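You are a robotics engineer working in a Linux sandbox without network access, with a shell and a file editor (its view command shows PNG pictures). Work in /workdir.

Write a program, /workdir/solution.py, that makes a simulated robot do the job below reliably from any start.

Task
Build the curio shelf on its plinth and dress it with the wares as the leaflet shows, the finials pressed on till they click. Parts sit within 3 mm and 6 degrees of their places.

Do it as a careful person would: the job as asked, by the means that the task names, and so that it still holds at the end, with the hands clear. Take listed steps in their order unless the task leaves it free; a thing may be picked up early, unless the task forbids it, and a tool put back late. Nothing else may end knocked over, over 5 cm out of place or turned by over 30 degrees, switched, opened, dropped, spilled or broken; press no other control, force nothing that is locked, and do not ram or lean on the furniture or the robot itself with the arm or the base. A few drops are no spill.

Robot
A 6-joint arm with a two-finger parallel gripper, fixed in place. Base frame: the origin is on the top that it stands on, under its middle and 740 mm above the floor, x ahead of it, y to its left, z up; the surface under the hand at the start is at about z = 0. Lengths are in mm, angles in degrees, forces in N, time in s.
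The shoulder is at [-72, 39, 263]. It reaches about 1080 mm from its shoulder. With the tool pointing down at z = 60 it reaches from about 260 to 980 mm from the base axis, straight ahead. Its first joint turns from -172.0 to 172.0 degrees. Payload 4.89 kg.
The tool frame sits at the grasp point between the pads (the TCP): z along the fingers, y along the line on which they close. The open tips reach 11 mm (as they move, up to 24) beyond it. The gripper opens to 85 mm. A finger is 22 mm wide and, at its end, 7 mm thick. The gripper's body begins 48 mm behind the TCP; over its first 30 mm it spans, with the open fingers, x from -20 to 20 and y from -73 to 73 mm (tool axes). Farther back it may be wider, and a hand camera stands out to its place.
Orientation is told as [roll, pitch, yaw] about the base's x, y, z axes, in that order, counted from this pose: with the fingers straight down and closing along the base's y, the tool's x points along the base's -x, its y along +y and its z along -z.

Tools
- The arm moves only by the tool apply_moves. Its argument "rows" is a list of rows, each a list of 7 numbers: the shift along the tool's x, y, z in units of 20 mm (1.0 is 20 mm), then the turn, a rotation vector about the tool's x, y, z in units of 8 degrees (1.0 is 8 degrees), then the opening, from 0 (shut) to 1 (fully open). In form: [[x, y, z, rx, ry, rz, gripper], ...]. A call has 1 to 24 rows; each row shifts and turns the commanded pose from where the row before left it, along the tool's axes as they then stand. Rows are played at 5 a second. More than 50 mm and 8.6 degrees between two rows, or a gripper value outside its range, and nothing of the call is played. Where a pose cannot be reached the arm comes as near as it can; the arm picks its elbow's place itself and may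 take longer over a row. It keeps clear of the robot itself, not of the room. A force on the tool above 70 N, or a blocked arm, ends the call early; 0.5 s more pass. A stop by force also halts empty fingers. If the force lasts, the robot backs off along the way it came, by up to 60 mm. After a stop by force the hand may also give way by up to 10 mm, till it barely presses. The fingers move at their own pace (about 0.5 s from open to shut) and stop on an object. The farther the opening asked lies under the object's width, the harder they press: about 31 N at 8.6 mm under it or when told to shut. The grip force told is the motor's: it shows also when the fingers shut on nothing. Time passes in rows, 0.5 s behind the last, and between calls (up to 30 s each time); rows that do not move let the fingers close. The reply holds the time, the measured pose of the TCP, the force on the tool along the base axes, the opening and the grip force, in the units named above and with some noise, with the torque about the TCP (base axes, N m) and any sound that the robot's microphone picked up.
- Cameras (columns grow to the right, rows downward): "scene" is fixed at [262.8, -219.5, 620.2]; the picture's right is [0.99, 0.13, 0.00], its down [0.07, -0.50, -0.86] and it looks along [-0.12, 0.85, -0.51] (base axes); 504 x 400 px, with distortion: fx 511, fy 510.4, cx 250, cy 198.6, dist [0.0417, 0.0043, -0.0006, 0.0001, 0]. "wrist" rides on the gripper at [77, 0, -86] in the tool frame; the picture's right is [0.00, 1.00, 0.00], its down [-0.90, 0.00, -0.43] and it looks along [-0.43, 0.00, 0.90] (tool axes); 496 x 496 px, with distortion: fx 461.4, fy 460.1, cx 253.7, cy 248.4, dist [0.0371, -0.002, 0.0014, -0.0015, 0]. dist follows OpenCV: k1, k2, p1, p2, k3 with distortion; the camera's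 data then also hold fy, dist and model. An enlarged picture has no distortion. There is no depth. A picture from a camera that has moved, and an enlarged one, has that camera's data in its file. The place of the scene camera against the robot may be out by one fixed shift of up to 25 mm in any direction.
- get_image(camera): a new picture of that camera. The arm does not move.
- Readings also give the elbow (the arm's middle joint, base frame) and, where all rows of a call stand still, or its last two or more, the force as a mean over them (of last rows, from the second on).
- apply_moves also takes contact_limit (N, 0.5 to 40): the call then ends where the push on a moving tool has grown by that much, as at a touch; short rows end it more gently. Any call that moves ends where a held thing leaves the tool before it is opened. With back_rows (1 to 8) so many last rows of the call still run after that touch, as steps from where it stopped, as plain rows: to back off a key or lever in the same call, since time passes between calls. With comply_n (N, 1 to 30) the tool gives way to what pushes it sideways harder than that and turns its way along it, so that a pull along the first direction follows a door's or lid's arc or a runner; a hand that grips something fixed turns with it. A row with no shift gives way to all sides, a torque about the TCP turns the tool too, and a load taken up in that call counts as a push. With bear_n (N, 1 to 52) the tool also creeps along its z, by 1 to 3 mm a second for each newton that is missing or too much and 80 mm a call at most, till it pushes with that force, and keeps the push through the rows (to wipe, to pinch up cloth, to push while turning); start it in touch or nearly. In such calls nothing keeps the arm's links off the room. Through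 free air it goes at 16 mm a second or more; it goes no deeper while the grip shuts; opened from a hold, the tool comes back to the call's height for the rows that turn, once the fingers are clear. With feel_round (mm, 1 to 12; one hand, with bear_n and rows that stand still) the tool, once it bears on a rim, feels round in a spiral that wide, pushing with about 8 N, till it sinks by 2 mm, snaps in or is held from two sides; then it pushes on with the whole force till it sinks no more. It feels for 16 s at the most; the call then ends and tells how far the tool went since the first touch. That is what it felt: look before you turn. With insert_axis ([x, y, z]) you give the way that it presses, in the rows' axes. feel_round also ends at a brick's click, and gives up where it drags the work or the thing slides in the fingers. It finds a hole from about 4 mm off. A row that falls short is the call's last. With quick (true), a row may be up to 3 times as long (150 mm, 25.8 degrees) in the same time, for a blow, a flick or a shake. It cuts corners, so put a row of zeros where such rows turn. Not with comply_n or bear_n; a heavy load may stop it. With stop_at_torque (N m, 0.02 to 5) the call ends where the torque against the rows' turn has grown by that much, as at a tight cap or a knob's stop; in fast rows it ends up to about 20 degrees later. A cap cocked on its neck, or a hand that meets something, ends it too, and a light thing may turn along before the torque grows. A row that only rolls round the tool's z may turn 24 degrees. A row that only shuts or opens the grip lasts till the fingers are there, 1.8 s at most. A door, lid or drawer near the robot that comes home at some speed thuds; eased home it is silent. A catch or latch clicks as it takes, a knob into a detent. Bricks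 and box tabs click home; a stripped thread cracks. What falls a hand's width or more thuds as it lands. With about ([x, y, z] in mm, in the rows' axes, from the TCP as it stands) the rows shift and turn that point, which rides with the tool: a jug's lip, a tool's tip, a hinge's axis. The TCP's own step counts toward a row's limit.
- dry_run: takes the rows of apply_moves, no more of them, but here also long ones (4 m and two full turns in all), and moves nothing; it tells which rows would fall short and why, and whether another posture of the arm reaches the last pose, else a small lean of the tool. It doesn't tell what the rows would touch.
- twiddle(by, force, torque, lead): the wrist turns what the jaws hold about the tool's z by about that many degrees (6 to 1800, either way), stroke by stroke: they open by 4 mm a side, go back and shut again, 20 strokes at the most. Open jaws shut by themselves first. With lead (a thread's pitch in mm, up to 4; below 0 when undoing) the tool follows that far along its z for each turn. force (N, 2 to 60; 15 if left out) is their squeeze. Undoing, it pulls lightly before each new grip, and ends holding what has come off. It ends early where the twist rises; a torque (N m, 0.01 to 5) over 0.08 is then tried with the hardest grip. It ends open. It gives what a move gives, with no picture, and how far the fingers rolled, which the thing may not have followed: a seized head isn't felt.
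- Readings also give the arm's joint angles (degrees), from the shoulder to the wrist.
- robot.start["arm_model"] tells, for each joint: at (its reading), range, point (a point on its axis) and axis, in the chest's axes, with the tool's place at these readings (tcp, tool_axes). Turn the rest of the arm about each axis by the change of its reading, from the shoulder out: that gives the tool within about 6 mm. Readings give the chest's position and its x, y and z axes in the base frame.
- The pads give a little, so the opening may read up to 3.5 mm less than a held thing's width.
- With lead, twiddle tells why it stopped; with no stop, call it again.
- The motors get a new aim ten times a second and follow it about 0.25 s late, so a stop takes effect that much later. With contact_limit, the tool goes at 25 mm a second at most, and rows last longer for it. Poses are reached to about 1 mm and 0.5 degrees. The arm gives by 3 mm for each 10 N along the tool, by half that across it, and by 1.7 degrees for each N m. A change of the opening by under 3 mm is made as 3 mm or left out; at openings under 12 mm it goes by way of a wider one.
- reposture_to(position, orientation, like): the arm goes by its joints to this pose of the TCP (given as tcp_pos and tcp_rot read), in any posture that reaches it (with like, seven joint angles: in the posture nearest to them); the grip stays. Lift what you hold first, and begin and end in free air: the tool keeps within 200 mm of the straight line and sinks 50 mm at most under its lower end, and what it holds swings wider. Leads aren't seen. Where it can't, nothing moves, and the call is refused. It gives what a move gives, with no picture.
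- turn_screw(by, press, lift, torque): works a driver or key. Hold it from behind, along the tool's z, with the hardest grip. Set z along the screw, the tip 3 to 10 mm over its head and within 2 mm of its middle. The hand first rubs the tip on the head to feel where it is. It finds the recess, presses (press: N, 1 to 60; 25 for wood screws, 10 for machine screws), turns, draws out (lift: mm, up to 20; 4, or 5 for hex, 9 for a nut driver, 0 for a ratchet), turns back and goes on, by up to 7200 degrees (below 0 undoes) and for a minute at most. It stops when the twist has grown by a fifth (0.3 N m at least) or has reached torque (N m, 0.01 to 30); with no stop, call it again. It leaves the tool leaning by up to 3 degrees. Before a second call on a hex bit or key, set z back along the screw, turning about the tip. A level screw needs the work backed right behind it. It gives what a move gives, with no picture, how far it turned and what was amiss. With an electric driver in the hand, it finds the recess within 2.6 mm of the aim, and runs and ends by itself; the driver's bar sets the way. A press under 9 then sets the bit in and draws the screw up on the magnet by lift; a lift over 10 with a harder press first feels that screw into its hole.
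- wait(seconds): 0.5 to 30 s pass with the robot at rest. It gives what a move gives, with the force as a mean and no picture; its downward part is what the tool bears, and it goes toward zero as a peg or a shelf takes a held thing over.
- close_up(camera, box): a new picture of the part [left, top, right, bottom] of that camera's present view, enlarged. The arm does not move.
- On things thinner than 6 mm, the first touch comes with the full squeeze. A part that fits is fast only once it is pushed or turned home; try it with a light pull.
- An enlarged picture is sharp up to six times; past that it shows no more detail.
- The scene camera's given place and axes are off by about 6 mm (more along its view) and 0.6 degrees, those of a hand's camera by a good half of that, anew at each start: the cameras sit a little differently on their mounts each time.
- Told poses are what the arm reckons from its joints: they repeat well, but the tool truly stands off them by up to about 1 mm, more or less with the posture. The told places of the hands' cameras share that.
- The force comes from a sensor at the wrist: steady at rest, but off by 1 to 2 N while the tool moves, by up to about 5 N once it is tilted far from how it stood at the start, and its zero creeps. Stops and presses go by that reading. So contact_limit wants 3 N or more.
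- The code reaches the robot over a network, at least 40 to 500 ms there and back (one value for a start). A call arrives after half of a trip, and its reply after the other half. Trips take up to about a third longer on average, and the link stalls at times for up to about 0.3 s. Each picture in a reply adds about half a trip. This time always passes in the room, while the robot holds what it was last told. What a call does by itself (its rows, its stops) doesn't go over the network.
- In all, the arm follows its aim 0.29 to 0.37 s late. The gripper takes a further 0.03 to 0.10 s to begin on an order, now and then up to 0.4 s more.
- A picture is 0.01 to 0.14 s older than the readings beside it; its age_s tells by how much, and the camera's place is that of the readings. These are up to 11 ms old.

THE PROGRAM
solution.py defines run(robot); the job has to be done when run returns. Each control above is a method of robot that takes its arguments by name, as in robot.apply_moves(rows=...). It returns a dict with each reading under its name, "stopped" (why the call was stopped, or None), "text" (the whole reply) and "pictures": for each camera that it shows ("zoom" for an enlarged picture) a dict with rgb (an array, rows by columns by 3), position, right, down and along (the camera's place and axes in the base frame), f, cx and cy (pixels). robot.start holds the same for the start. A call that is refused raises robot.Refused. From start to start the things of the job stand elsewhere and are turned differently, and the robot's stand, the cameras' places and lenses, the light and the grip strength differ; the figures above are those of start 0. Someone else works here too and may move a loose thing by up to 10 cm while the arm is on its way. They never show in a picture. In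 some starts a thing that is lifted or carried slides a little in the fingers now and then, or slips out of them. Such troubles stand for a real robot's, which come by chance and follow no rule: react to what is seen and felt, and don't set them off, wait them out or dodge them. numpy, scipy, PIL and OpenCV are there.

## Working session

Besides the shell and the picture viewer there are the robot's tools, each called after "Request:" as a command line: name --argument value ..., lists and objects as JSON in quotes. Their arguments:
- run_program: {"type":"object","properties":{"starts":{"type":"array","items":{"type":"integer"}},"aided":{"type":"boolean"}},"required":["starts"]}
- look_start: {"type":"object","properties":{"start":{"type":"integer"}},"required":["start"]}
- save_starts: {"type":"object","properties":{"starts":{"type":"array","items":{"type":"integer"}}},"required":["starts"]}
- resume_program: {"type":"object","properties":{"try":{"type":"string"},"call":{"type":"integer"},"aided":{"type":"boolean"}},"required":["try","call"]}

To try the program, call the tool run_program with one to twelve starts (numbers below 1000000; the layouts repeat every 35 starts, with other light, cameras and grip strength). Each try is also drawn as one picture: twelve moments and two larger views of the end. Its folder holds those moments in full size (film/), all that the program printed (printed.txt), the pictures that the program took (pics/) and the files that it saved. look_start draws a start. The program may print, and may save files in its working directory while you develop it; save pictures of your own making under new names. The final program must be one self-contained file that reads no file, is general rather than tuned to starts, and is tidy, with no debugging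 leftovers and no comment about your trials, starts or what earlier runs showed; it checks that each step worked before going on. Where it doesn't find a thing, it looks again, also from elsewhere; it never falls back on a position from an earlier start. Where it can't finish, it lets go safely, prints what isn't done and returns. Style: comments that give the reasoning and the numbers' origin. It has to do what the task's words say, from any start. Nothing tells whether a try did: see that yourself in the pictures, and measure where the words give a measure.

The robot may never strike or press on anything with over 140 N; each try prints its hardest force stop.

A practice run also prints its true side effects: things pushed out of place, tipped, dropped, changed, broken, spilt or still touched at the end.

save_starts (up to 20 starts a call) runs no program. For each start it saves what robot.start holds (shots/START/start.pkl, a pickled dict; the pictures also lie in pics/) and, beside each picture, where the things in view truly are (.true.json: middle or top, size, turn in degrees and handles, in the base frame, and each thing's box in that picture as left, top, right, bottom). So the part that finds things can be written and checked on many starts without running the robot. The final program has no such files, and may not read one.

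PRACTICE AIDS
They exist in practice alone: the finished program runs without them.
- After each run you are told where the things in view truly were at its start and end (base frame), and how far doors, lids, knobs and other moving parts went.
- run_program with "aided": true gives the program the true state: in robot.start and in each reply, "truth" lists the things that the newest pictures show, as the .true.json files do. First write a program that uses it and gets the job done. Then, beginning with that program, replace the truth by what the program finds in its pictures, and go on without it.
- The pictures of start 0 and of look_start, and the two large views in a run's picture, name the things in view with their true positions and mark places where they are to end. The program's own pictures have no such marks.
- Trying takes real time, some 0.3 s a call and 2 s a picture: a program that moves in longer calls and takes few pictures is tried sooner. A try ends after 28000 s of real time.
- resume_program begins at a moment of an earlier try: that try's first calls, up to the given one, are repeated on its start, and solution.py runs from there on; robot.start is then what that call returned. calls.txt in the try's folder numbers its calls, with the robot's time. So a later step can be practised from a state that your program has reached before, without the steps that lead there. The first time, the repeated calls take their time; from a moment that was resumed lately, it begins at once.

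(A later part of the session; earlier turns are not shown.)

```bash
cd /workdir/dev; wc -l a_shapes.py b_vision.py c_arm.py d_world.py e_job.py; cat e_job.py | sed -n 1,420p
```

```text
   388 a_shapes.py
   589 b_vision.py
   275 c_arm.py
   567 d_world.py
   846 e_job.py
  2665 total
# ------------------------------------------------------------------------------------------------
# Ways to hold the parts
# ------------------------------------------------------------------------------------------------

# hold: the hand's pose in the part's frame; width: of the part between the pads; gap: of the open
# fingers; cost: what is given away next to a plain grip from above, counted in degrees of lean.
Grip = namedtuple("Grip", "cost width gap hold")

FINGER_ROOM = 16        # the fingers open this much wider than the part, half of it in tight spots
LEANS = (0, 12, -12, 24, -24, 36, -36, 45, -45, 52, -52)


def pinches(shape, T):
    """Where a part at pose T can be pinched: where it is widest, above its middle of weight.

    Each is a cost, a point and the line between the pads (in the part's frame), the part's width
    there, and how far up the pads the point should lie.
    """
    if shape in BOARDS:
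        end = shape.high[0] - 13
        return [(0.7 * abs(x), (x, 0, 5), Y, 58, 8) for x in (0, 20, -20, 40, -40, end, -end)]
    if shape in UPRIGHTS:
        top = shape.high[2] - 22
        # One that has fallen may also be taken farther down, or by its faces.
        return [(0, (0, 0, top), Y, 58, 19)] + ([] if T[2, 2] > 0.995 else (
            [(15, (0, 0, z), Y, 58, 19) for z in (top + 10, shape.middle[2], 13)]
            + [(15, (0, y, top + 3), X, 10, 8) for y in (-19, 0, 19)]))
    if shape is TEAPOT:
        return [(0.3 * abs(a), (0, 0, 24), carry(turn(Z, a), Y), 63, 17)
                for a in (0, 18, -18, 35, -35)]
    standing, fallen = (((25.8, 48, 19), (19, 46.5, 19)) if shape in CUPS else
                        ((47.5, 47, 18),) * 2 if shape is VASE else
                        ((21.3, 12, 6), (7.5, 35, 8)) if shape is LID else
                        ((12, 15, 8), (17, 15, 8)))
    height, width, inset = standing if is_upright(T) else fallen
    if is_spun(shape, T):
        return [(0, height * Z, across, width, inset) for across in ring(1, 0, 18)[:9]]
    level = unit(cross(T[2, :3], Z))
    found = [(0, height * Z, level, width, inset)]
    if shape is FINIAL:     # also end to end, or askew: the pads then turn it their way
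        found += [(cost, shape.middle, carry(turn(T[2, :3], a), level), width, 6)
                  for cost, a, width in ((20, 90, 23), (40, 28, 15), (40, -28, 15))]
    return found


def squared(shape, T, tool):
    """The pose of a part at T once the pads have shut on it."""
    if shape is not FINIAL or is_upright(T):
        return T
    middle, askew = pose(carry(T, shape.middle)), heading(T[:3, 2]) - heading(tool[:3, 1])
    return middle @ turn(Z, 45 - (askew + 45) % 90) @ inverse(middle) @ T


def grips(shape, T):
    """The grips from above on a part at pose T."""
    # The fingertips keep 1.5 mm above the table, or above the lid's dome.
    floor = max(0, lowest(shape, T)) + (13.5 if shape is LID and is_upright(T) else 1.5)
    # A flat part that leans has no table right under it; to lay it down takes a shallower grip.
    depths = (1,) if shape.round or np.abs(T[2, :3]).max() > 0.9998 else (1, 0.4, 0.1)
    # A ware that has fallen may lie close to something; it can be taken off the pads' middle too.
    asides = (0, 7, -7) if shape.round and abs(T[2, 2] - usual_rest(shape)[2, 2]) > 0.02 else (0,)
    for pinch, depth, off in itertools.product(pinches(shape, T), depths, asides):
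        cost, point, across, width, inset = pinch
        cost += 20 * (1 - depth) + 3 * abs(off)
        point, across, inset = carry(T, point), T[:3, :3] @ across, depth * inset
        for side, lean in itertools.product((1, -1), LEANS if abs(across[2]) < 0.72 else ()):
            x = unit(cross(side * across, -Z))
            steepest = pose(point, np.column_stack([x, side * across, cross(x, side * across)]))
            # Where that is too low, the point is taken nearer to the pad's lowest corner.
            sin, cos = np.sin(np.radians(lean)), np.cos(np.radians(lean))
            share = min(1, (point[2] - floor) / (inset * cos + 11 * abs(sin)))
            aside = np.clip(11 * (1 - share) * np.sign(lean) + off, -11, 11)
            tool = steepest @ turn(Y, lean) @ shift(aside, 0, share * inset - finger_reach(width))
            for extra, gap in ((0, width + FINGER_ROOM), (15, width + FINGER_ROOM // 2)):
                if clearance(hand_skin(round(gap)), [(shape, inverse(tool) @ T)], 1) > 0.5:
                    yield Grip(cost + extra, width, round(gap), inverse(T) @ tool)


def upper_face(T):
    """The normal of that face of a flat part at pose T which looks up most."""
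    return max(np.vstack([T[:3, :3].T, -T[:3, :3].T]), key=lambda normal: normal[2])


def fingertips_at(point, yaw, lean):
    """The hand's pose that has the lowest edge of the shut fingers, 22 mm wide, at a point."""
    return hand_pose(point, yaw, lean) @ shift(11 * np.sign(lean), 0, -finger_reach(0))


def touches(shape, T):
    """Poses in which the shut fingertips rest on a flat part at pose T, the plainest first."""
    body = carry(T, shape.solids[0])
    face = body[np.argsort(body @ upper_face(T))[4:]]
    middle = face.mean(0)
    points = {tuple((0.4 * (a + b) + 0.2 * middle).round(1)) for a in face for b in face}
    tools = [fingertips_at(point, yaw, lean)
             for point in points for yaw in range(0, 360, 30) for lean in LEANS[:9]]
    return sorted(tools, key=lambda U: awkwardness(U) + 0.2 * np.linalg.norm(U[:3, 3] - middle))


def pushes(shape, T, way):
    """Yields poses of the shut fingers behind a part at pose T, each with its gap to the part."""
    skin, middle = carry(T, shape.skin), carry(T, shape.middle)
    behind = middle - way * (((middle - skin) @ way).max() + 8)
    # Low down a push tips nothing over; higher up the fingers can stand over plinth or rack.
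    heights = [z for z in (3, 0.45 * skin[:, 2].max(), 26) if 3 <= z < skin[:, 2].max() - 3]
    tools = [fingertips_at((*behind[:2], z), heading(way) + yaw, lean)
             for z in heights for yaw in range(0, 360, 45) for lean in LEANS[:9]]
    for tool in sorted(tools, key=lambda U: awkwardness(U) + U[2, 3]):
        for back in range(0, 40, 4):
            U = shift(*-back * way) @ tool
            coming_down = np.vstack([carry(raised(U, h), hand_skin(0)) for h in (0, 12, 24)])
            if clearance(coming_down, [(shape, T)], 6) > 4:
                yield U, back + 8
                break


def lean_of(tool):
    return np.degrees(np.arccos(max(-1, min(-tool[2, 2], 1))))


def awkwardness(tool):
    """Least roll at the wrist keeps the camera on the robot's side, and the moves short."""
    return lean_of(tool) / 2 + 3 * abs(posture(tool)[5])


def drawn_back(tool, shape, T):
    """The pose from which to go for a grip: the fingertips 25 mm clear of the part, 55 at least."""
    top = -carry(inverse(tool) @ T, shape.corners)[:, 2].min()
    return tool @ shift(0, 0, -np.clip(top + 45, 55, 85))


def entry_depth(shape):
    """How far above its seat a part first meets what guides it in."""
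    return (9 if shape in BOARDS + UPRIGHTS else PIN_HEIGHT if shape is FINIAL
            else 8.5 if shape is LID else RECESS_DEPTH)


# ------------------------------------------------------------------------------------------------
# The job
# ------------------------------------------------------------------------------------------------

ATTEMPTS = 14           # for each part, the moves that only turn it or put it aside included


class Job(Bench):
    """Plans, takes and places the parts, one after another."""

    def __init__(self, arm):
        super().__init__(arm)
        self.taken = None   # the grip last taken
        self.tried = []     # the hand's poses in the grips taken so far on the present part
        self.shoved = []    # and for each push or draw: its kind, where the part lay, and which way
        self.sway = np.eye(4)   # how far the joints' play has let the top board stray

    # ---- Planning

    def grip_room(self, part, grip, T):
        """The least room for the hand at a grip on the part at pose T, and going in and out."""
        tool = T @ grip.hold
        shut = carry(tool, hand_skin(round(grip.width)))
        if min(shut[:, 2].min(), carry(tool, hand_skin(grip.gap))[:, 2].min()) < 0.5:
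            return -np.inf
        poses = [tool, *line(tool, drawn_back(tool, part.shape, T), 25), raised(tool, 30)]
        slack = min(arm_at(U)[1] for U in poses)
        if slack < 3:
            return -np.inf
        obstacles = self.obstacles(part)
        # Nor may the fingers catch a neighbour as they shut.
        return min(slack - 1, hand_clearance(poses, grip.gap, obstacles),
                   clearance(shut, obstacles, 9) + 1)

    def grip_has_ways(self, part, grip, T):
        """Whether the hand can come and go at a grip on the part at pose T, with and without it."""
        tool, obstacles = T @ grip.hold, self.obstacles(part)
        load = carry(inverse(grip.hold), part.shape.skin)
        return (self.has_way(raised(tool, 30), grip.width, load, obstacles) and self.has_way(
            drawn_back(tool, part.shape, T), grip.gap, NO_LOAD, obstacles + [(part.shape, T)]))

    def best_move(self, part, start, goals, steepest=55, accept=lambda goal: True):
        """The best grip that takes the part from start to one of the goals, and that goal; or None.

        A start of None stands for the grip in which the part is held now.
        """
        choice = ([self.taken._replace(cost=0, hold=inverse(self.grip))] if start is None
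                  else list(grips(part.shape, start)))
        places = [*goals, start]

        @functools.cache
        def drawback(g, p):
            """What a tight or hidden place adds to the cost."""
            room = self.grip_room(part, choice[g], places[p])
            return np.inf if room < 2 else 2 * max(0, 9 - room) + 40 * (
                1 - self.sight(part, places[p], places[p] @ choice[g].hold))

        @functools.cache
        def has_ways(g, p):
            return self.grip_has_ways(part, choice[g], places[p])

        options = []
        for g, grip in enumerate(choice):
            cost = grip.cost
            if start is not None:
                tool = start @ grip.hold
                tries = sum(np.linalg.norm(difference(T, tool)) < 22 for T in self.tried)
                cost += awkwardness(tool) + 40 * tries if tries < 3 else np.inf
            options += [(cost + awkwardness(goal @ grip.hold), g, p) for p, goal in enumerate(goals)
                        if lean_of(goal @ grip.hold) < steepest]
        best, least_cost = None, np.inf
        for cost, g, p in sorted(options):
            ends = [p] if start is None else [-1, p]
            for end in ends:
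                cost += drawback(g, end) if cost < least_cost else 0
            if cost < least_cost and all(has_ways(g, end) for end in ends) and accept(goals[p]):
                best, least_cost = (choice[g], goals[p]), cost
        return best

    def move_home(self, part, start):
        # A finial is pressed on along the fingers, so it has to be stood up first.
        steepest = 30 if part.shape is FINIAL else 55
        return self.best_move(part, start, like_poses(part.shape, self.seat(part)), steepest)

    def parking(self, part, rest):
        """Lists of poses in which the part could be put down so, the better lists first."""
        if part.shape in UPRIGHTS and is_upright(rest):     # a tenon is too thin to stand on
            return [like_poses(part.shape, part.stand)]
        obstacles = self.obstacles(part)
        return [[T for T in (shift(*spot) @ turn(Z, yaw) @ rest for yaw in range(0, 360, 30))
                 if clearance(carry(T, part.shape.skin), obstacles) > 10]
                for spot in self.free_spots(part)]

    def move_aside(self, part, start, turns=1):
        """A move to a free spot from where the part can go home, or be stood up first; or None."""
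        shape = part.shape
        (axis, tilt), (lying, rolling) = tilt_of(shape, start), tilts(shape)
        ways = [np.eye(4)] if turns or tilt > 5 else []
        # The hand can turn a part by about 100 degrees next to the table; it rolls the rest itself.
        if rolling and tilt > 55:
            axes = (ring(1, 0, 9) if is_spun(shape, start)
                    else [axis, -axis] if tilt > 170 else [axis])
            ways += [resting(shape, a, min(tilt, rolling)) for a in axes]
        if turns and tilt > 5:
            ways += [resting(shape, axis, lying)]
        known = {}

        def leads_on(goal):
            if 5 < tilt_of(shape, goal)[1] < rolling + 1:
                return True
            key = tuple(goal[:3, 3 if is_spun(shape, goal) else slice(None)].round(1).flat)
            if key not in known:
                with self.imagining(self.ahead_of(part)):
                    known[key] = self.move_home(part, goal) or self.move_aside(part, goal, 0)
            return known[key]
        for goals in (goals for rest in ways for goals in self.parking(part, rest)):
            move = self.best_move(part, start, goals, accept=leads_on)
            if move:
                return move
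        return None

    @contextlib.contextmanager
    def imagining(self, placed=(), gone=()):
        """Plans as if some parts were in their places already, and others out of the way."""
        before = [(p, p.pose, p.done) for p in (*placed, *gone)]
        for p in placed:
            p.pose, p.done = self.plinth.pose @ p.place, True
        for p in gone:
            p.pose = None
        try:
            yield
        finally:
            for p, T, done in before:
                p.pose, p.done = T, done

    def ahead_of(self, part):
        return [p for p in self.parts[:self.parts.index(part)] if not p.done]

    def best_room(self, part, T):
        """The most room that any grip has on the part at pose T; 5 mm are as good as more."""
        most = 0
        for grip in grips(part.shape, T):
            room = min(5, self.grip_room(part, grip, T))
            if room > max(most, 2) and self.grip_has_ways(part, grip, T):
                most = room
                if most == 5:
                    break
        return most

    def best_slide(self, part, margin=0):
        """How to draw or push a part to where it can be taken, with a margin round it; or None."""
        shape, obstacles = part.shape, self.obstacles(part)
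        if part not in self.loose():
            return None

        def has_room(poses):
            return min(arm_at(T)[1] for T in poses) > 4 and hand_clearance(poses, 0, obstacles) > 3

        def has_path(T, by):
            ends = [raised(U, 30) for U in (T, shift(*by) @ T)]
            return (has_room([T]) and has_room(line(T, shift(*by) @ T, 15) + ends)
                    and all(self.has_way(U, 0, NO_LOAD, obstacles) for U in ends))

        def has_failed(kind, way):
            return any(kind == k and apart(T, part.pose) < 15 and way @ w > 0.8
                       for k, T, w in self.shoved)

        on_top = [T for T in (touches(shape, part.pose) if shape in BOARDS + UPRIGHTS else ())
                  if has_room([T, raised(T, 30)])
                  and clearance(carry(T, hand_skin(0)), [(shape, part.pose)]) > -1]
        skin = carry(part.pose, shape.skin)
        least = min(clearance(skin, obstacles), 6) - 1
        ways = carry(turn(Z, heading(part.pose[:3, 0])), ring(1, 0, 16))
        for length, way in itertools.product((25, 45, 70, 100, 140, 190), ways):
            by = length * way
            goal = shift(*by) @ part.pose
            if (inside(self.outline, goal[:3, 3]) > 40
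                    and (not margin or clearance(skin + by, obstacles) >= margin)
                    and all(clearance(skin + s, obstacles) > least for s in np.linspace(0, by, 20))
                    and self.best_room(part, goal) == 5):
                # Fingertips that are drawn down a slope slip.
                if way @ upper_face(part.pose) < 0.12 and not has_failed(self.draw, way):
                    for T in on_top:
                        if has_path(T, by):
                            return functools.partial(self.draw, part, T, by)
                for T, slack in () if has_failed(self.push, way) else pushes(shape, part.pose, way):
                    if has_path(T, by + slack * way):
                        return functools.partial(self.push, part, T, by + slack * way, goal)
        return None

    def blockers(self, part):
        """The one or two loose neighbours without which the part could be taken or slid."""
        skin = carry(part.pose, part.shape.skin)
        near = sorted((p for p in self.loose() if p is not part),
                      key=lambda p: cdist(skin, carry(p.pose, p.shape.skin)).min())[:3]
        for gone in itertools.chain(*(itertools.combinations(near, count) for count in (1, 2))):
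            with self.imagining(gone=gone):
                freed = self.best_room(part, part.pose) or self.best_slide(part)
            if freed:
                return gone
        return ()

    def intruders(self, part, margin):
        """The parts that lie astray within so many mm of the place of the part that is due."""
        skin = np.vstack([carry(raised(self.seat(part), h), part.shape.skin) for h in (0, 20)])
        return [p for p in self.parts if p is not part and not p.done and p.pose is not None
                and clearance(skin, [(p.shape, p.pose)], margin) < margin and not self.sits_well(p)]

    def clear_away(self, parts):
        """A step that gets one of these parts out of the way; or None."""
        for part in parts:
            if move := self.move_aside(part, part.pose):
                return functools.partial(self.bring, part, *move, self.put_aside)
            if slide := self.best_slide(part, 40):
                return slide
        return None

    def next_step(self, part):
        """What is to be done for the part now, as a function to call; or None."""
        due = not self.ahead_of(part)
        if not due:
            # The outstretched arm lies low, so the shelf may come to cut it off from a far part.
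            with self.imagining(self.ahead_of(part)):
                later = self.best_room(part, part.pose)
            if later == 5 or later and later > self.best_room(part, part.pose) - 1:
                return None
        elif step := self.clear_away(self.intruders(part, 10)):
            return step
        elif move := self.move_home(part, part.pose):
            return functools.partial(self.bring, part, *move, self.put_home)
        if move := self.move_aside(part, part.pose):
            return functools.partial(self.bring, part, *move, self.put_aside)
        room = self.best_room(part, part.pose)
        # Where a grip has room and still leads nowhere, the hand lacks it at the other end, or
        # the part has to get out into the open.
        if due and room and (step := self.clear_away(self.intruders(part, 50))):
            return step
        if (due or room < 5) and (slide := self.best_slide(part, 0 if room < 5 else 40)):
            return slide
        return None if room else self.clear_away(self.blockers(part))

    # ---- Keeping track

    def refit(self, part, view, shaded=False):
        """Updates the pose of a part at rest from a picture; False if it isn't there."""
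        T, shape = part.pose, part.shape
        found = track(view, shape, T, lambda slide: on_level(
            T, 0.7, 0.3, 1.5 * slide, np.degrees(1.5 * slide / shape.radius)), self.things(part))
        dbg(' refit',part.name,difference(T,found.pose),*found[1:])
        if merit(found) > GOOD_MERIT:
            part.pose = nearest_like(shape, found.pose, T)
        # In the hand's shade a poor fit means little.
        return merit(found) > (0.1 if shaded else part.least_merit()) or found.seen < 40

    def confirm(self, part, shaded=False):
        """Takes a new look at the part that the hand is going for: someone may have moved it."""
        if not self.refit(part, self.arm.look(part.shape, part.pose), shaded):
            part.lose()
            raise Trouble(f"the {part.name} isn't where it was")

    def see_held(self, view):
        """Updates how the held part sits in the fingers: it may have sagged or swung."""
        part, pads = self.held, view.tool @ shift(0, 0, 8)
        T, farthest = view.tool @ self.grip, 50 if self.arm.gap < self.taken.width - 6 else 15
        rivals = [raised(pads @ turn(Y, swing) @ inverse(pads) @ T, -sag)
                  for sag in range(0, farthest, 7) for swing in (0, -12, 12) if sag or swing]
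        if part.shape in WARES:     # the round rim of its seat looks much like a ware's outline
            rims = (carry(U, rim) for shape, U in self.things(part)
                    for rim, normal in shape.rims if normal[2] > 0)
            view = view.without(r for r in rims if np.linalg.norm(r.mean(0) - T[:3, 3]) < 50)
        # A round thing's tilt shows so little that a wrong one may fit better than the true one.
        found = track(view, part.shape, T,
                      lambda slide: in_fingers(part.shape, self.grip, 0.8 * slide),
                      self.things(part), rivals, 0.88 if part.shape in BOARDS + UPRIGHTS else 0.6)
        dbg(' held',difference(T,found.pose),*found[1:])
        if found.seen < 15:
            return
        if found.support < (0.6 if part.shape in BOARDS else 0.35):
            raise Trouble(f"the {part.name} doesn't show in the fingers as it should")
        self.grip = inverse(view.tool) @ found.pose

    def see_shelf(self, view):
        """Updates the pose of the plinth, and of all that stands on it, from its woodwork."""
```

```bash
cd /workdir/dev; sed -n 420,850p e_job.py
```

```text
        """Updates the pose of the plinth, and of all that stands on it, from its woodwork."""
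        (wood, shape), T = self.woodwork(), self.plinth.pose
        found = track(view, shape, T, lambda slide: on_level(T, 0.5, 0.05, slide, 0.4 * slide),
                      self.things(*wood))
        dbg(' shelf',difference(T,found.pose),*found[1:])
        if found.seen < 150:        # a board in the hand can hide nearly all of it
            return
        if found.support < 0.55:    # in its place it scores over 0.7
            self.shelf_lost = True
            raise Trouble("the shelf isn't where it was")
        self.move_shelf(found.pose)

    def seat(self, part, view=None):
        """The pose at which the part belongs, on what bears it as the picture shows that."""
        if view:
            self.see_shelf(view)
        bearers = [p for p in self.parts if p.done and p.place[2, 3] < part.place[2, 3]
                   and p.shape in (*BOARDS, TEAPOT)]
        if part.shape in BOARDS or not bearers:
            return self.plinth.pose @ part.place
        bearer = bearers[-1]
        if view:
            found = fit([view], bearer.shape, bearer.pose, (1, 1, 0.4, 0.1, 0.1, 0.5),
                        self.things(bearer), 2)
            dbg(' bearer',difference(bearer.pose,found.pose),*found[1:])
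            bearer.pose = found.pose if merit(found) > GOOD_MERIT else bearer.pose
        T = bearer.pose @ inverse(bearer.place) @ part.place
        if part.shape in WARES:     # the joints' play adds up; a ware's own can make up for some
            plumb = self.plinth.pose @ inverse(self.sway) @ part.place
            play = 1.2 if part.shape is TEAPOT else 0.6     # under half of what its seat leaves it
            T[:2, 3] += np.clip(0.6 * (plumb - T)[:2, 3], -play, play)
        return flat(T, T[2, 3])

    def measure_sway(self):
        """Measures the top board against the plinth, from all sides; from above it hides that."""
        top = next(p for p in self.parts if p.shape is TOP_BOARD)
        views = self.look_from_sides(carry(self.plinth.pose, 100 * Z), 400)
        foot, head = (fit(views, p.shape, p.pose, on_level(p.pose, 2, 0.1, 3, 1), self.things(p), 3)
                      for p in (self.plinth, top))
        dbg('SWAY',len(views),(inverse(foot.pose) @ head.pose - top.place)[:3, 3],*foot[1:],*head[1:])
        if len(views) > 2 and min(merit(foot), merit(head)) > 0.55:
            self.sway = shift(*(inverse(foot.pose) @ head.pose - top.place)[:2, 3], 0)

    def look_round(self, part):
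        """Makes sure that the part, and all that could have been put beside it, haven't moved."""
        middle = pose(carry(part.pose, part.shape.middle))
        if not self.face(middle[:3, 3], 400):
            return
        view = self.arm.look()
        for p in [p for p in self.loose() if apart(p.pose, middle) < 250]:
            if not self.refit(p, view):
                close = self.inspect(p, p.pose)
                if merit(close) > p.least_merit():
                    p.pose = close.pose
                else:
                    p.lose()
        if apart(self.plinth.pose, middle) < 300 and self.upset([self.plinth], [view]):
            self.find_shelf()

    # ---- Taking

    def take(self, part, grip):
        arm, shape = self.arm, part.shape
        tool = part.pose @ grip.hold
        self.tried.append(tool)
        arm.opening = grip.gap
        self.travel(drawn_back(tool, shape, part.pose), [tool, raised(tool, 30)])
        self.confirm(part)
        tool = part.pose @ grip.hold
        back = drawn_back(tool, shape, part.pose)
        self.follow(line(arm.aim, back, 10) + line(back, tool @ shift(0, 0, -45), 15))
        if self.move(tool, 4, contact_limit=5):
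            raise Trouble(f"the fingers met something on their way to the {part.name}")
        self.confirm(part, shaded=True)
        dbg(' at grip',difference(part.pose@grip.hold,arm.tool))
        if apart(part.pose @ grip.hold, arm.tool) > 1.5:
            self.move(part.pose @ grip.hold, 2, contact_limit=5)
        arm.set_fingers(0)
        dbg(' gap',arm.gap,grip.width,arm.force)
        # The pads give by up to 3.5 mm.
        if not -5 < arm.gap - grip.width < 3:
            arm.set_fingers(grip.gap)
            raise Trouble(f"the fingers didn't close on the {part.name} as they should")
        self.held, self.taken, part.refound = part, grip, False
        self.grip = inverse(arm.tool) @ squared(shape, part.pose, arm.tool)
        if part.stand is not None and apart(part.pose, part.stand) < 10:
            part.stand = part.pose
        # Slowly while a tenon or a rim may still catch.
        out, clear = raised(arm.aim, 12), raised(arm.aim, 30)
        self.follow(line(arm.aim, out, 3) + line(out, clear, 9) + [clear])
        self.see_held(arm.look(shape, arm.tool @ self.grip))

    def reach_for(self, part, tool, by):
        """Brings the shut fingers to pose tool at the part, ready to go on by a shift."""
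        touch = inverse(part.pose) @ tool
        height = max(30, carry(part.pose, part.shape.corners)[:, 2].max() - tool[2, 3])
        dbg('== slide',part.name,part.pose[:3,3],tool[:3,3],by,np.degrees(posture(tool)[3:]).round())
        self.arm.opening = 0
        self.travel(raised(tool, height), [tool, shift(*by) @ tool])
        self.confirm(part)
        tool = part.pose @ touch
        if self.move(tool, 5, contact_limit=5):
            raise Trouble(f"the fingers met something on their way to the {part.name}")
        return tool

    def push(self, part, tool, by, goal):
        """Pushes a part along with the side of the fingers. It may turn or roll as it goes."""
        self.shoved.append((self.push, part.pose, unit(by)))
        tool = self.reach_for(part, tool, by)
        self.move(shift(*by) @ tool, 4, contact_limit=6)
        part.pose = goal
        self.move(pose(30 * Z - 4 * unit(by)) @ self.arm.aim, 5)
        part.lose()

    def draw(self, part, tool, by):
        """Draws a flat part along with the fingertips: rubber holds wood better than wood does."""
        arm, height = self.arm, 3
        self.shoved.append((self.draw, part.pose, unit(by)))
        tool = raised(self.reach_for(part, raised(tool, height), by), -height)
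        rest = arm.force
        for T in [tool] * 5 + line(tool, shift(*by) @ tool, 5):
            push = arm.force - rest
            dbg('  slide',height,(arm.tool-tool)[:3,3],push)
            height += np.clip(0.2 * (push[2] - 7), -2, 1)       # 7 N; the arm gives 0.3 mm for each
            if np.hypot(*push[:2]) > 10 or self.follow([raised(T, height)]):
                break
        part.pose = shift(*(arm.tool - tool)[:2, 3], 0) @ part.pose
        self.move(raised(arm.aim, 30 - height), 5)

    # ---- Placing

    def line_up(self, locate, height):
        """Brings the held part to height mm over the pose that locate(view) gives it.

        Returns the hand's pose that seats it. Part and seat are measured in the same picture,
        so the errors of camera and arm drop out.
        """
        for look in range(4):
            view = self.arm.look()
            self.see_held(view)
            now = view.tool @ self.grip
            seat = nearest_like(self.held.shape, locate(view), now)
            tool, miss = seat @ inverse(self.grip), difference(raised(seat, height), now)
            dbg(' miss',miss)
            # The hand itself comes to rest up to 0.7 mm off its aim.
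            if look and np.hypot(*miss[:2]) < 1 and np.abs(miss[3:]).max() < 0.8:
                break
            if self.room([raised(tool, height)]) < 0:
                raise Trouble(f"the {self.held.name} has slid too far in the fingers")
            self.follow(line(self.arm.aim, raised(tool, height), 6, 3) + [raised(tool, height)])
        return tool

    def feel_down(self, tool, seated):
        """Lowers the hand to pose tool by feel, giving way where a chamfer leads the part aside.

        Returns whether it got to under seated mm from there. Some 5 N on a board's free end would
        tip it up, so the push is kept under 4 N; the arm gives by about 0.3 mm for each newton.
        """
        arm, heights = self.arm, []
        self.follow([arm.aim] * 3)
        rest = arm.force
        while len(heights) < 6 or heights[-6] - heights[-1] > 0.5:
            push = arm.force - rest
            heights.append(arm.tool[2, 3] - tool[2, 3])
            if push[2]>1 or np.hypot(*push[:2])>.6: dbg('  feel',heights[-1],tool[:3,:3].T@(arm.tool-tool)[:3,3],tool[:3,:3].T@push)
            if heights[-1] < -1 or heights[-1] < seated and push[2] > 2:
                break
            if self.held.shape in WARES and push[2] < 1.5:
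                # Nothing guides a ware on its way, and the force's noise would lead it astray.
                aside = 0.5 * (tool - arm.tool)[:2, 3]
            else:
                aside = np.clip(0.35 * push[:2], -0.6, 0.6) * (np.hypot(*push[:2]) > 0.5)
            self.follow([shift(*aside, np.clip(0.4 * (push[2] - 3.8), -1.2, 0.5)) @ arm.aim] * 3)
        dbg(' down',heights[-1],difference(tool,arm.tool),arm.force-rest,len(heights))
        return heights[-1] < seated

    def lower(self, locate):
        """Lets the held part down into its seat; where it catches, again a little to one side."""
        part = self.held
        above = entry_depth(part.shape) + 3
        for dx, dy in ((0, 0), (0, 0), (2, 0), (-2, 0), (0, 2), (0, -2)):
            tool = self.line_up(locate, above) @ self.grip @ shift(dx, dy, 0) @ inverse(self.grip)
            self.move(raised(tool, above), 3)
            # A finial's last millimetres need the firm push; a lid that catches stays 5 mm up.
            if self.feel_down(tool, 4 if part.shape in (FINIAL, LID) else 2):
                return
            self.move(raised(self.arm.aim, 10), 3)
        self.shelf_lost = True
        raise Trouble(f"the {part.name} doesn't go into its place")

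    def press(self, part, offset):
        """Presses a finial onto its pin with one fingertip, and returns whether it clicked.

        It stands outside the uprights, where a push of 8 N tips the boards up. So the hand is
        rolled till the other fingertip hangs 3 mm over the top board's middle, to hold that down.
        A push beside the axis would cant the finial and jam it, and a rolled fingertip bears with
        its inner edge: that edge is put on the axis, or offset mm outside it.
        """
        arm, top = self.arm, carry(part.pose, FINIAL.high * Z)
        outward = heading(self.plinth.pose[:3, 0] * (part.place[0, 3] + 20))
        roll = np.degrees(np.arcsin((FINIAL.high[2] + RECESS_DEPTH - 3) / (FULL_GAP + 7.5)))
        tools = [hand_pose(top, outward - 90 * side) @ turn(X, -side * roll)
                 @ shift(0, side * (offset - FULL_GAP / 2), -finger_reach(FULL_GAP))
                 for side in (1, -1)]
        arm.set_fingers(FULL_GAP)
        tool = min(tools, key=lambda T: abs(posture(T)[5]) + 10 * (self.room([raised(T, 15)]) < 5))
        self.travel(raised(tool, 25), [tool])
        self.move(raised(tool, 3), 6, contact_limit=5)
        fingertip, clicks, rest = carry(inverse(tool), top), arm.clicks, arm.force[2]
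        # Each step adds some 2.5 N, which both tips share; the click takes about 14 on the finial.
        for _ in range(30):
            # The arm gives sideways too: keep over the pin.
            stray = (top - carry(arm.tool, fingertip))[:2]
            self.follow([shift(*0.6 * stray, -1.5) @ arm.aim])
            if arm.clicks > clicks or arm.force[2] - rest > 42:
                break
        dbg(' press',offset,arm.force[2]-rest,arm.clicks-clicks)
        eased = raised(tool, 3)
        self.follow(line(arm.aim, eased, 1.5) + line(eased, raised(tool, 30), 9))
        return arm.clicks > clicks

    def let_go(self):
        """Opens the fingers and draws them back along their own line."""
        arm, part = self.arm, self.held
        part.pose, self.held = arm.tool @ self.grip, None
        arm.set_fingers(self.taken.gap)
        self.move(drawn_back(arm.aim, part.shape, part.pose), 10)

    def put_home(self, part, goal):
        """Puts the held part in its place on the shelf, and checks that it sits there."""
        arm, shape = self.arm, part.shape
        hover = raised(goal @ inverse(self.grip), entry_depth(shape) + SAG + 8)
        if shape in BOARDS:
            # A board hides what is under it, so the shelf is measured from beside it.
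            sides = [hover @ shift(0, y, 0) for y in (-60, 60)]
            self.travel(max(sides, key=lambda T: self.room([T])))
            view = arm.look()
            self.see_held(view)
            self.see_shelf(view)
            seat = nearest_like(shape, self.seat(part), goal)
            self.move(raised(seat, entry_depth(shape) + SAG + 8) @ inverse(self.grip), 15)
        else:
            self.travel(hover)
        self.lower(lambda view: self.seat(part, view))
        self.let_go()

        view = arm.look()
        seat, spin = self.seat(part, view), 7 if shape is TEAPOT else 2
        found = track(view, shape, seat,
                      lambda slide: on_level(seat, slide, slide, 2 * slide, spin * slide),
                      self.things(part), [seat @ turn(axis, 9) for axis in (X, -X, Y, -Y)])
        part.pose = nearest_like(shape, found.pose, seat)
        dbg(' placed',difference(seat, part.pose),*found[1:])
        if merit(found) < part.least_merit() or not self.sits_well(part):
            part.lose()
            raise Trouble(f"the {part.name} doesn't seem to sit well")
        self.finish(part)

    def sits_well(self, part):
        seat = self.seat(part)
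        miss = np.abs(difference(seat, nearest_like(part.shape, part.pose, seat)))
        if part.shape in BOARDS + UPRIGHTS:
            # Slots leave no choice of place, but a tenon may catch.
            return np.hypot(*miss[:2]) < 3 and miss[2] < 2 and miss[3:].max() < 1.5
        if part.shape is LID:
            # Nor does the teapot's mouth; caught on its rim the lid stays 2 mm up and leans.
            return np.hypot(*miss[:2]) < 3 and miss[2] < 2.5 and miss[3:].max() < 3.5
        # The task allows 3 mm and 6 degrees; the rest is left for the errors of measuring.
        return np.hypot(*miss[:2]) < 2 and miss[2] < 3 and miss[3:].max() < 3.5

    def finish(self, part):
        """Marks a part that sits in its place as done; a finial only once it has clicked."""
        part.pose, part.refound = nearest_like(part.shape, part.pose, self.seat(part)), False
        if part.shape is FINIAL:
            part.pose = self.seat(part)
            if not any(self.press(part, offset) for offset in (0.3, 1.5, -1)):
                raise Trouble(f"the {part.name} didn't click")
        part.done = True
        # Pressing the finials on racks the shelf by up to the play of its four storeys of joints.
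        if part.shape is FINIAL and all(p.done for p in self.parts if p.shape is FINIAL):
            self.measure_sway()

    def put_aside(self, part, goal):
        """Puts the held part down at a pose on the table, or in the rack."""
        arm = self.arm
        self.travel(raised(goal @ inverse(self.grip), 45))
        if goal[2, 3] > 10 and part.shape in UPRIGHTS:
            self.lower(lambda view: goal)
        else:
            with contextlib.suppress(Trouble):      # however it sits, the touch will tell
                self.see_held(arm.look(part.shape, arm.tool @ self.grip))
            tool = nearest_like(part.shape, goal, arm.aim @ self.grip) @ inverse(self.grip)
            near = raised(tool, 6)
            self.follow(line(arm.aim, near, 4) + line(near, raised(tool, -2), 1.5), contact_limit=4)
            dbg(' aside',difference(tool,self.arm.tool),self.arm.force)
        self.let_go()
        part.pose = nearest_like(part.shape, goal, part.pose)
        rolls = 3 < tilt_of(part.shape, goal)[1] < tilts(part.shape)[0] - 3
        if rolls or not self.refit(part, arm.look(part.shape, part.pose)):
            part.lose()

    def put_down(self):
        """Rids the hand of the part that it holds, standing it up if that can be done."""
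        part, shape = self.held, self.held.shape
        with contextlib.suppress(Trouble):
            self.see_held(self.arm.look())
        standing, lying = (Y, 0), (tilt_of(shape, self.arm.tool @ self.grip)[0], tilts(shape)[0])
        # Failing those, more or less as it hangs from a plumb hand: it then settles by itself.
        axis, tilt = tilt_of(shape, hand_pose((0, 0, 0), 0) @ self.grip)
        for rest in (standing, lying, (axis, tilt / 3), (axis, tilt)):
            for goals in self.parking(part, resting(shape, *rest)):
                move = self.best_move(part, None, goals, 62)
                if move:
                    with contextlib.suppress(Trouble):
                        self.put_aside(part, move[1])
                    if not self.held:
                        return
                    self.back_off()
        raise Trouble(f"there is no place to put down the {part.name}")

    def back_off(self):
        """Draws the hand back: with a load straight up, with bare fingers along their line."""
        aim = self.arm.aim
        self.move(raised(aim, 20) if self.held else aim @ shift(0, 0, -45), 5, contact_limit=15)

    # ---- The whole

    def bring(self, part, grip, goal, put):
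        dbg('==',part.name,put.__name__,part.pose[:3,3],goal[:3,3],np.degrees(posture(part.pose@grip.hold)[3:]).round(),np.degrees(posture(goal@grip.hold)[3:]).round())
        self.take(part, grip)
        put(part, goal)

    def advance(self, part):
        """One try at getting the part into its place, or to where it can be taken better."""
        if self.shelf_lost:
            self.find_shelf()
        if self.held:
            self.put_down()
        if part in self.loose():
            self.look_round(part)
        # The part that is due gets a second search; the others may yet turn up.
        while lost := [p for p in self.parts if p.pose is None and p.searches < 1 + (p is part)]:
            self.find_again(lost[0])
        due = not self.ahead_of(part)
        if part.pose is None:
            if due:
                raise DeadEnd(f"the {part.name} is not to be seen")
        elif part.refound and due and self.sits_well(part):
            self.finish(part)
        elif step := self.next_step(part):
            step()
        elif due and part.refound:
            raise DeadEnd(f"there is no way to take the {part.name}")
        elif due:
            part.lose()
            raise Trouble(f"the {part.name} needs a closer look")

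    def work_on(self, part, finished, attempts):
        """Tries so often at most to get on with the part, till finished() is true."""
        self.tried, self.shoved = [], []
        for _ in range(attempts):
            if finished():
                return
            dbgsnap(self)
            try:
                self.advance(part)
            except DeadEnd:
                raise
            except Exception as trouble:    # a fit that breaks down may well work on new pictures
                dbg('TROUBLE',trouble,'' if isinstance(trouble,Trouble) else 'CRASH '+traceback.format_exc())
                print(f"Trying again: {trouble}.")
                with contextlib.suppress(Trouble):
                    self.back_off()

    def needs_help(self, part):
        """Whether something has to be done now for a part that is due later."""
        return self.held or (not part.searches if part.pose is None else self.next_step(part))

    def inspect_shelf(self):
        """Looks into the finished shelf from its front and its back."""
        middle = carry(self.plinth.pose, 110 * Z)
        front = heading(self.plinth.pose[:3, 1]) - heading(middle - WAIST)
        views = [self.arm.look() for yaw in (front, front + 180)
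                 if self.face(middle, 400, yaw + np.array([0, 25, -25, 50, -50]), (-35, -20, 0))]
        dbg('inspect',len(views))
        for part in self.upset(self.parts, views):
            dbg('UPSET',part.name)
            part.lose()

    def build(self):
        # A part that has been upset is due again, so there may be more rounds than parts.
        for _ in range(len(self.parts) + 8):
            part = next((p for p in self.parts if not p.done), None)
            if part is None:
                return
            for later in self.loose():
                self.work_on(later, lambda: later is part or not self.needs_help(later), 5)
            self.work_on(part, lambda: part.done or self.ahead_of(part), ATTEMPTS)
            if not (part.done or self.ahead_of(part)):
                raise DeadEnd(f"the {part.name} couldn't be put in its place")
            if all(p.done for p in self.parts):
                self.inspect_shelf()

    def withdraw(self):
        """Leaves the hand empty and high up."""
        with contextlib.suppress(Trouble):
            if self.held:
                self.put_down()
        with contextlib.suppress(Trouble):
            if self.held:       # for want of a better place, on whatever is under it
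                self.move(raised(self.arm.aim, -self.arm.aim[2, 3]), 5, contact_limit=4)
                self.let_go()
        with contextlib.suppress(Trouble):
            self.travel(hand_pose(self.point(500, 430), self.bearing))


def run(robot):
    job = Job(Arm(robot))
    try:
        job.survey()
        job.build()
    except Exception as reason:     # whatever stops the work, the hand has to end empty and clear
        dbg('STOP','' if isinstance(reason,DeadEnd) else 'CRASH '+traceback.format_exc())
        print(f"Stopping: {reason}.")
    job.withdraw()
    missing = [p.name for p in job.parts if not p.done]
    print(f"Not in place: {', '.join(missing)}." if missing else "The shelf is built and dressed.")
```

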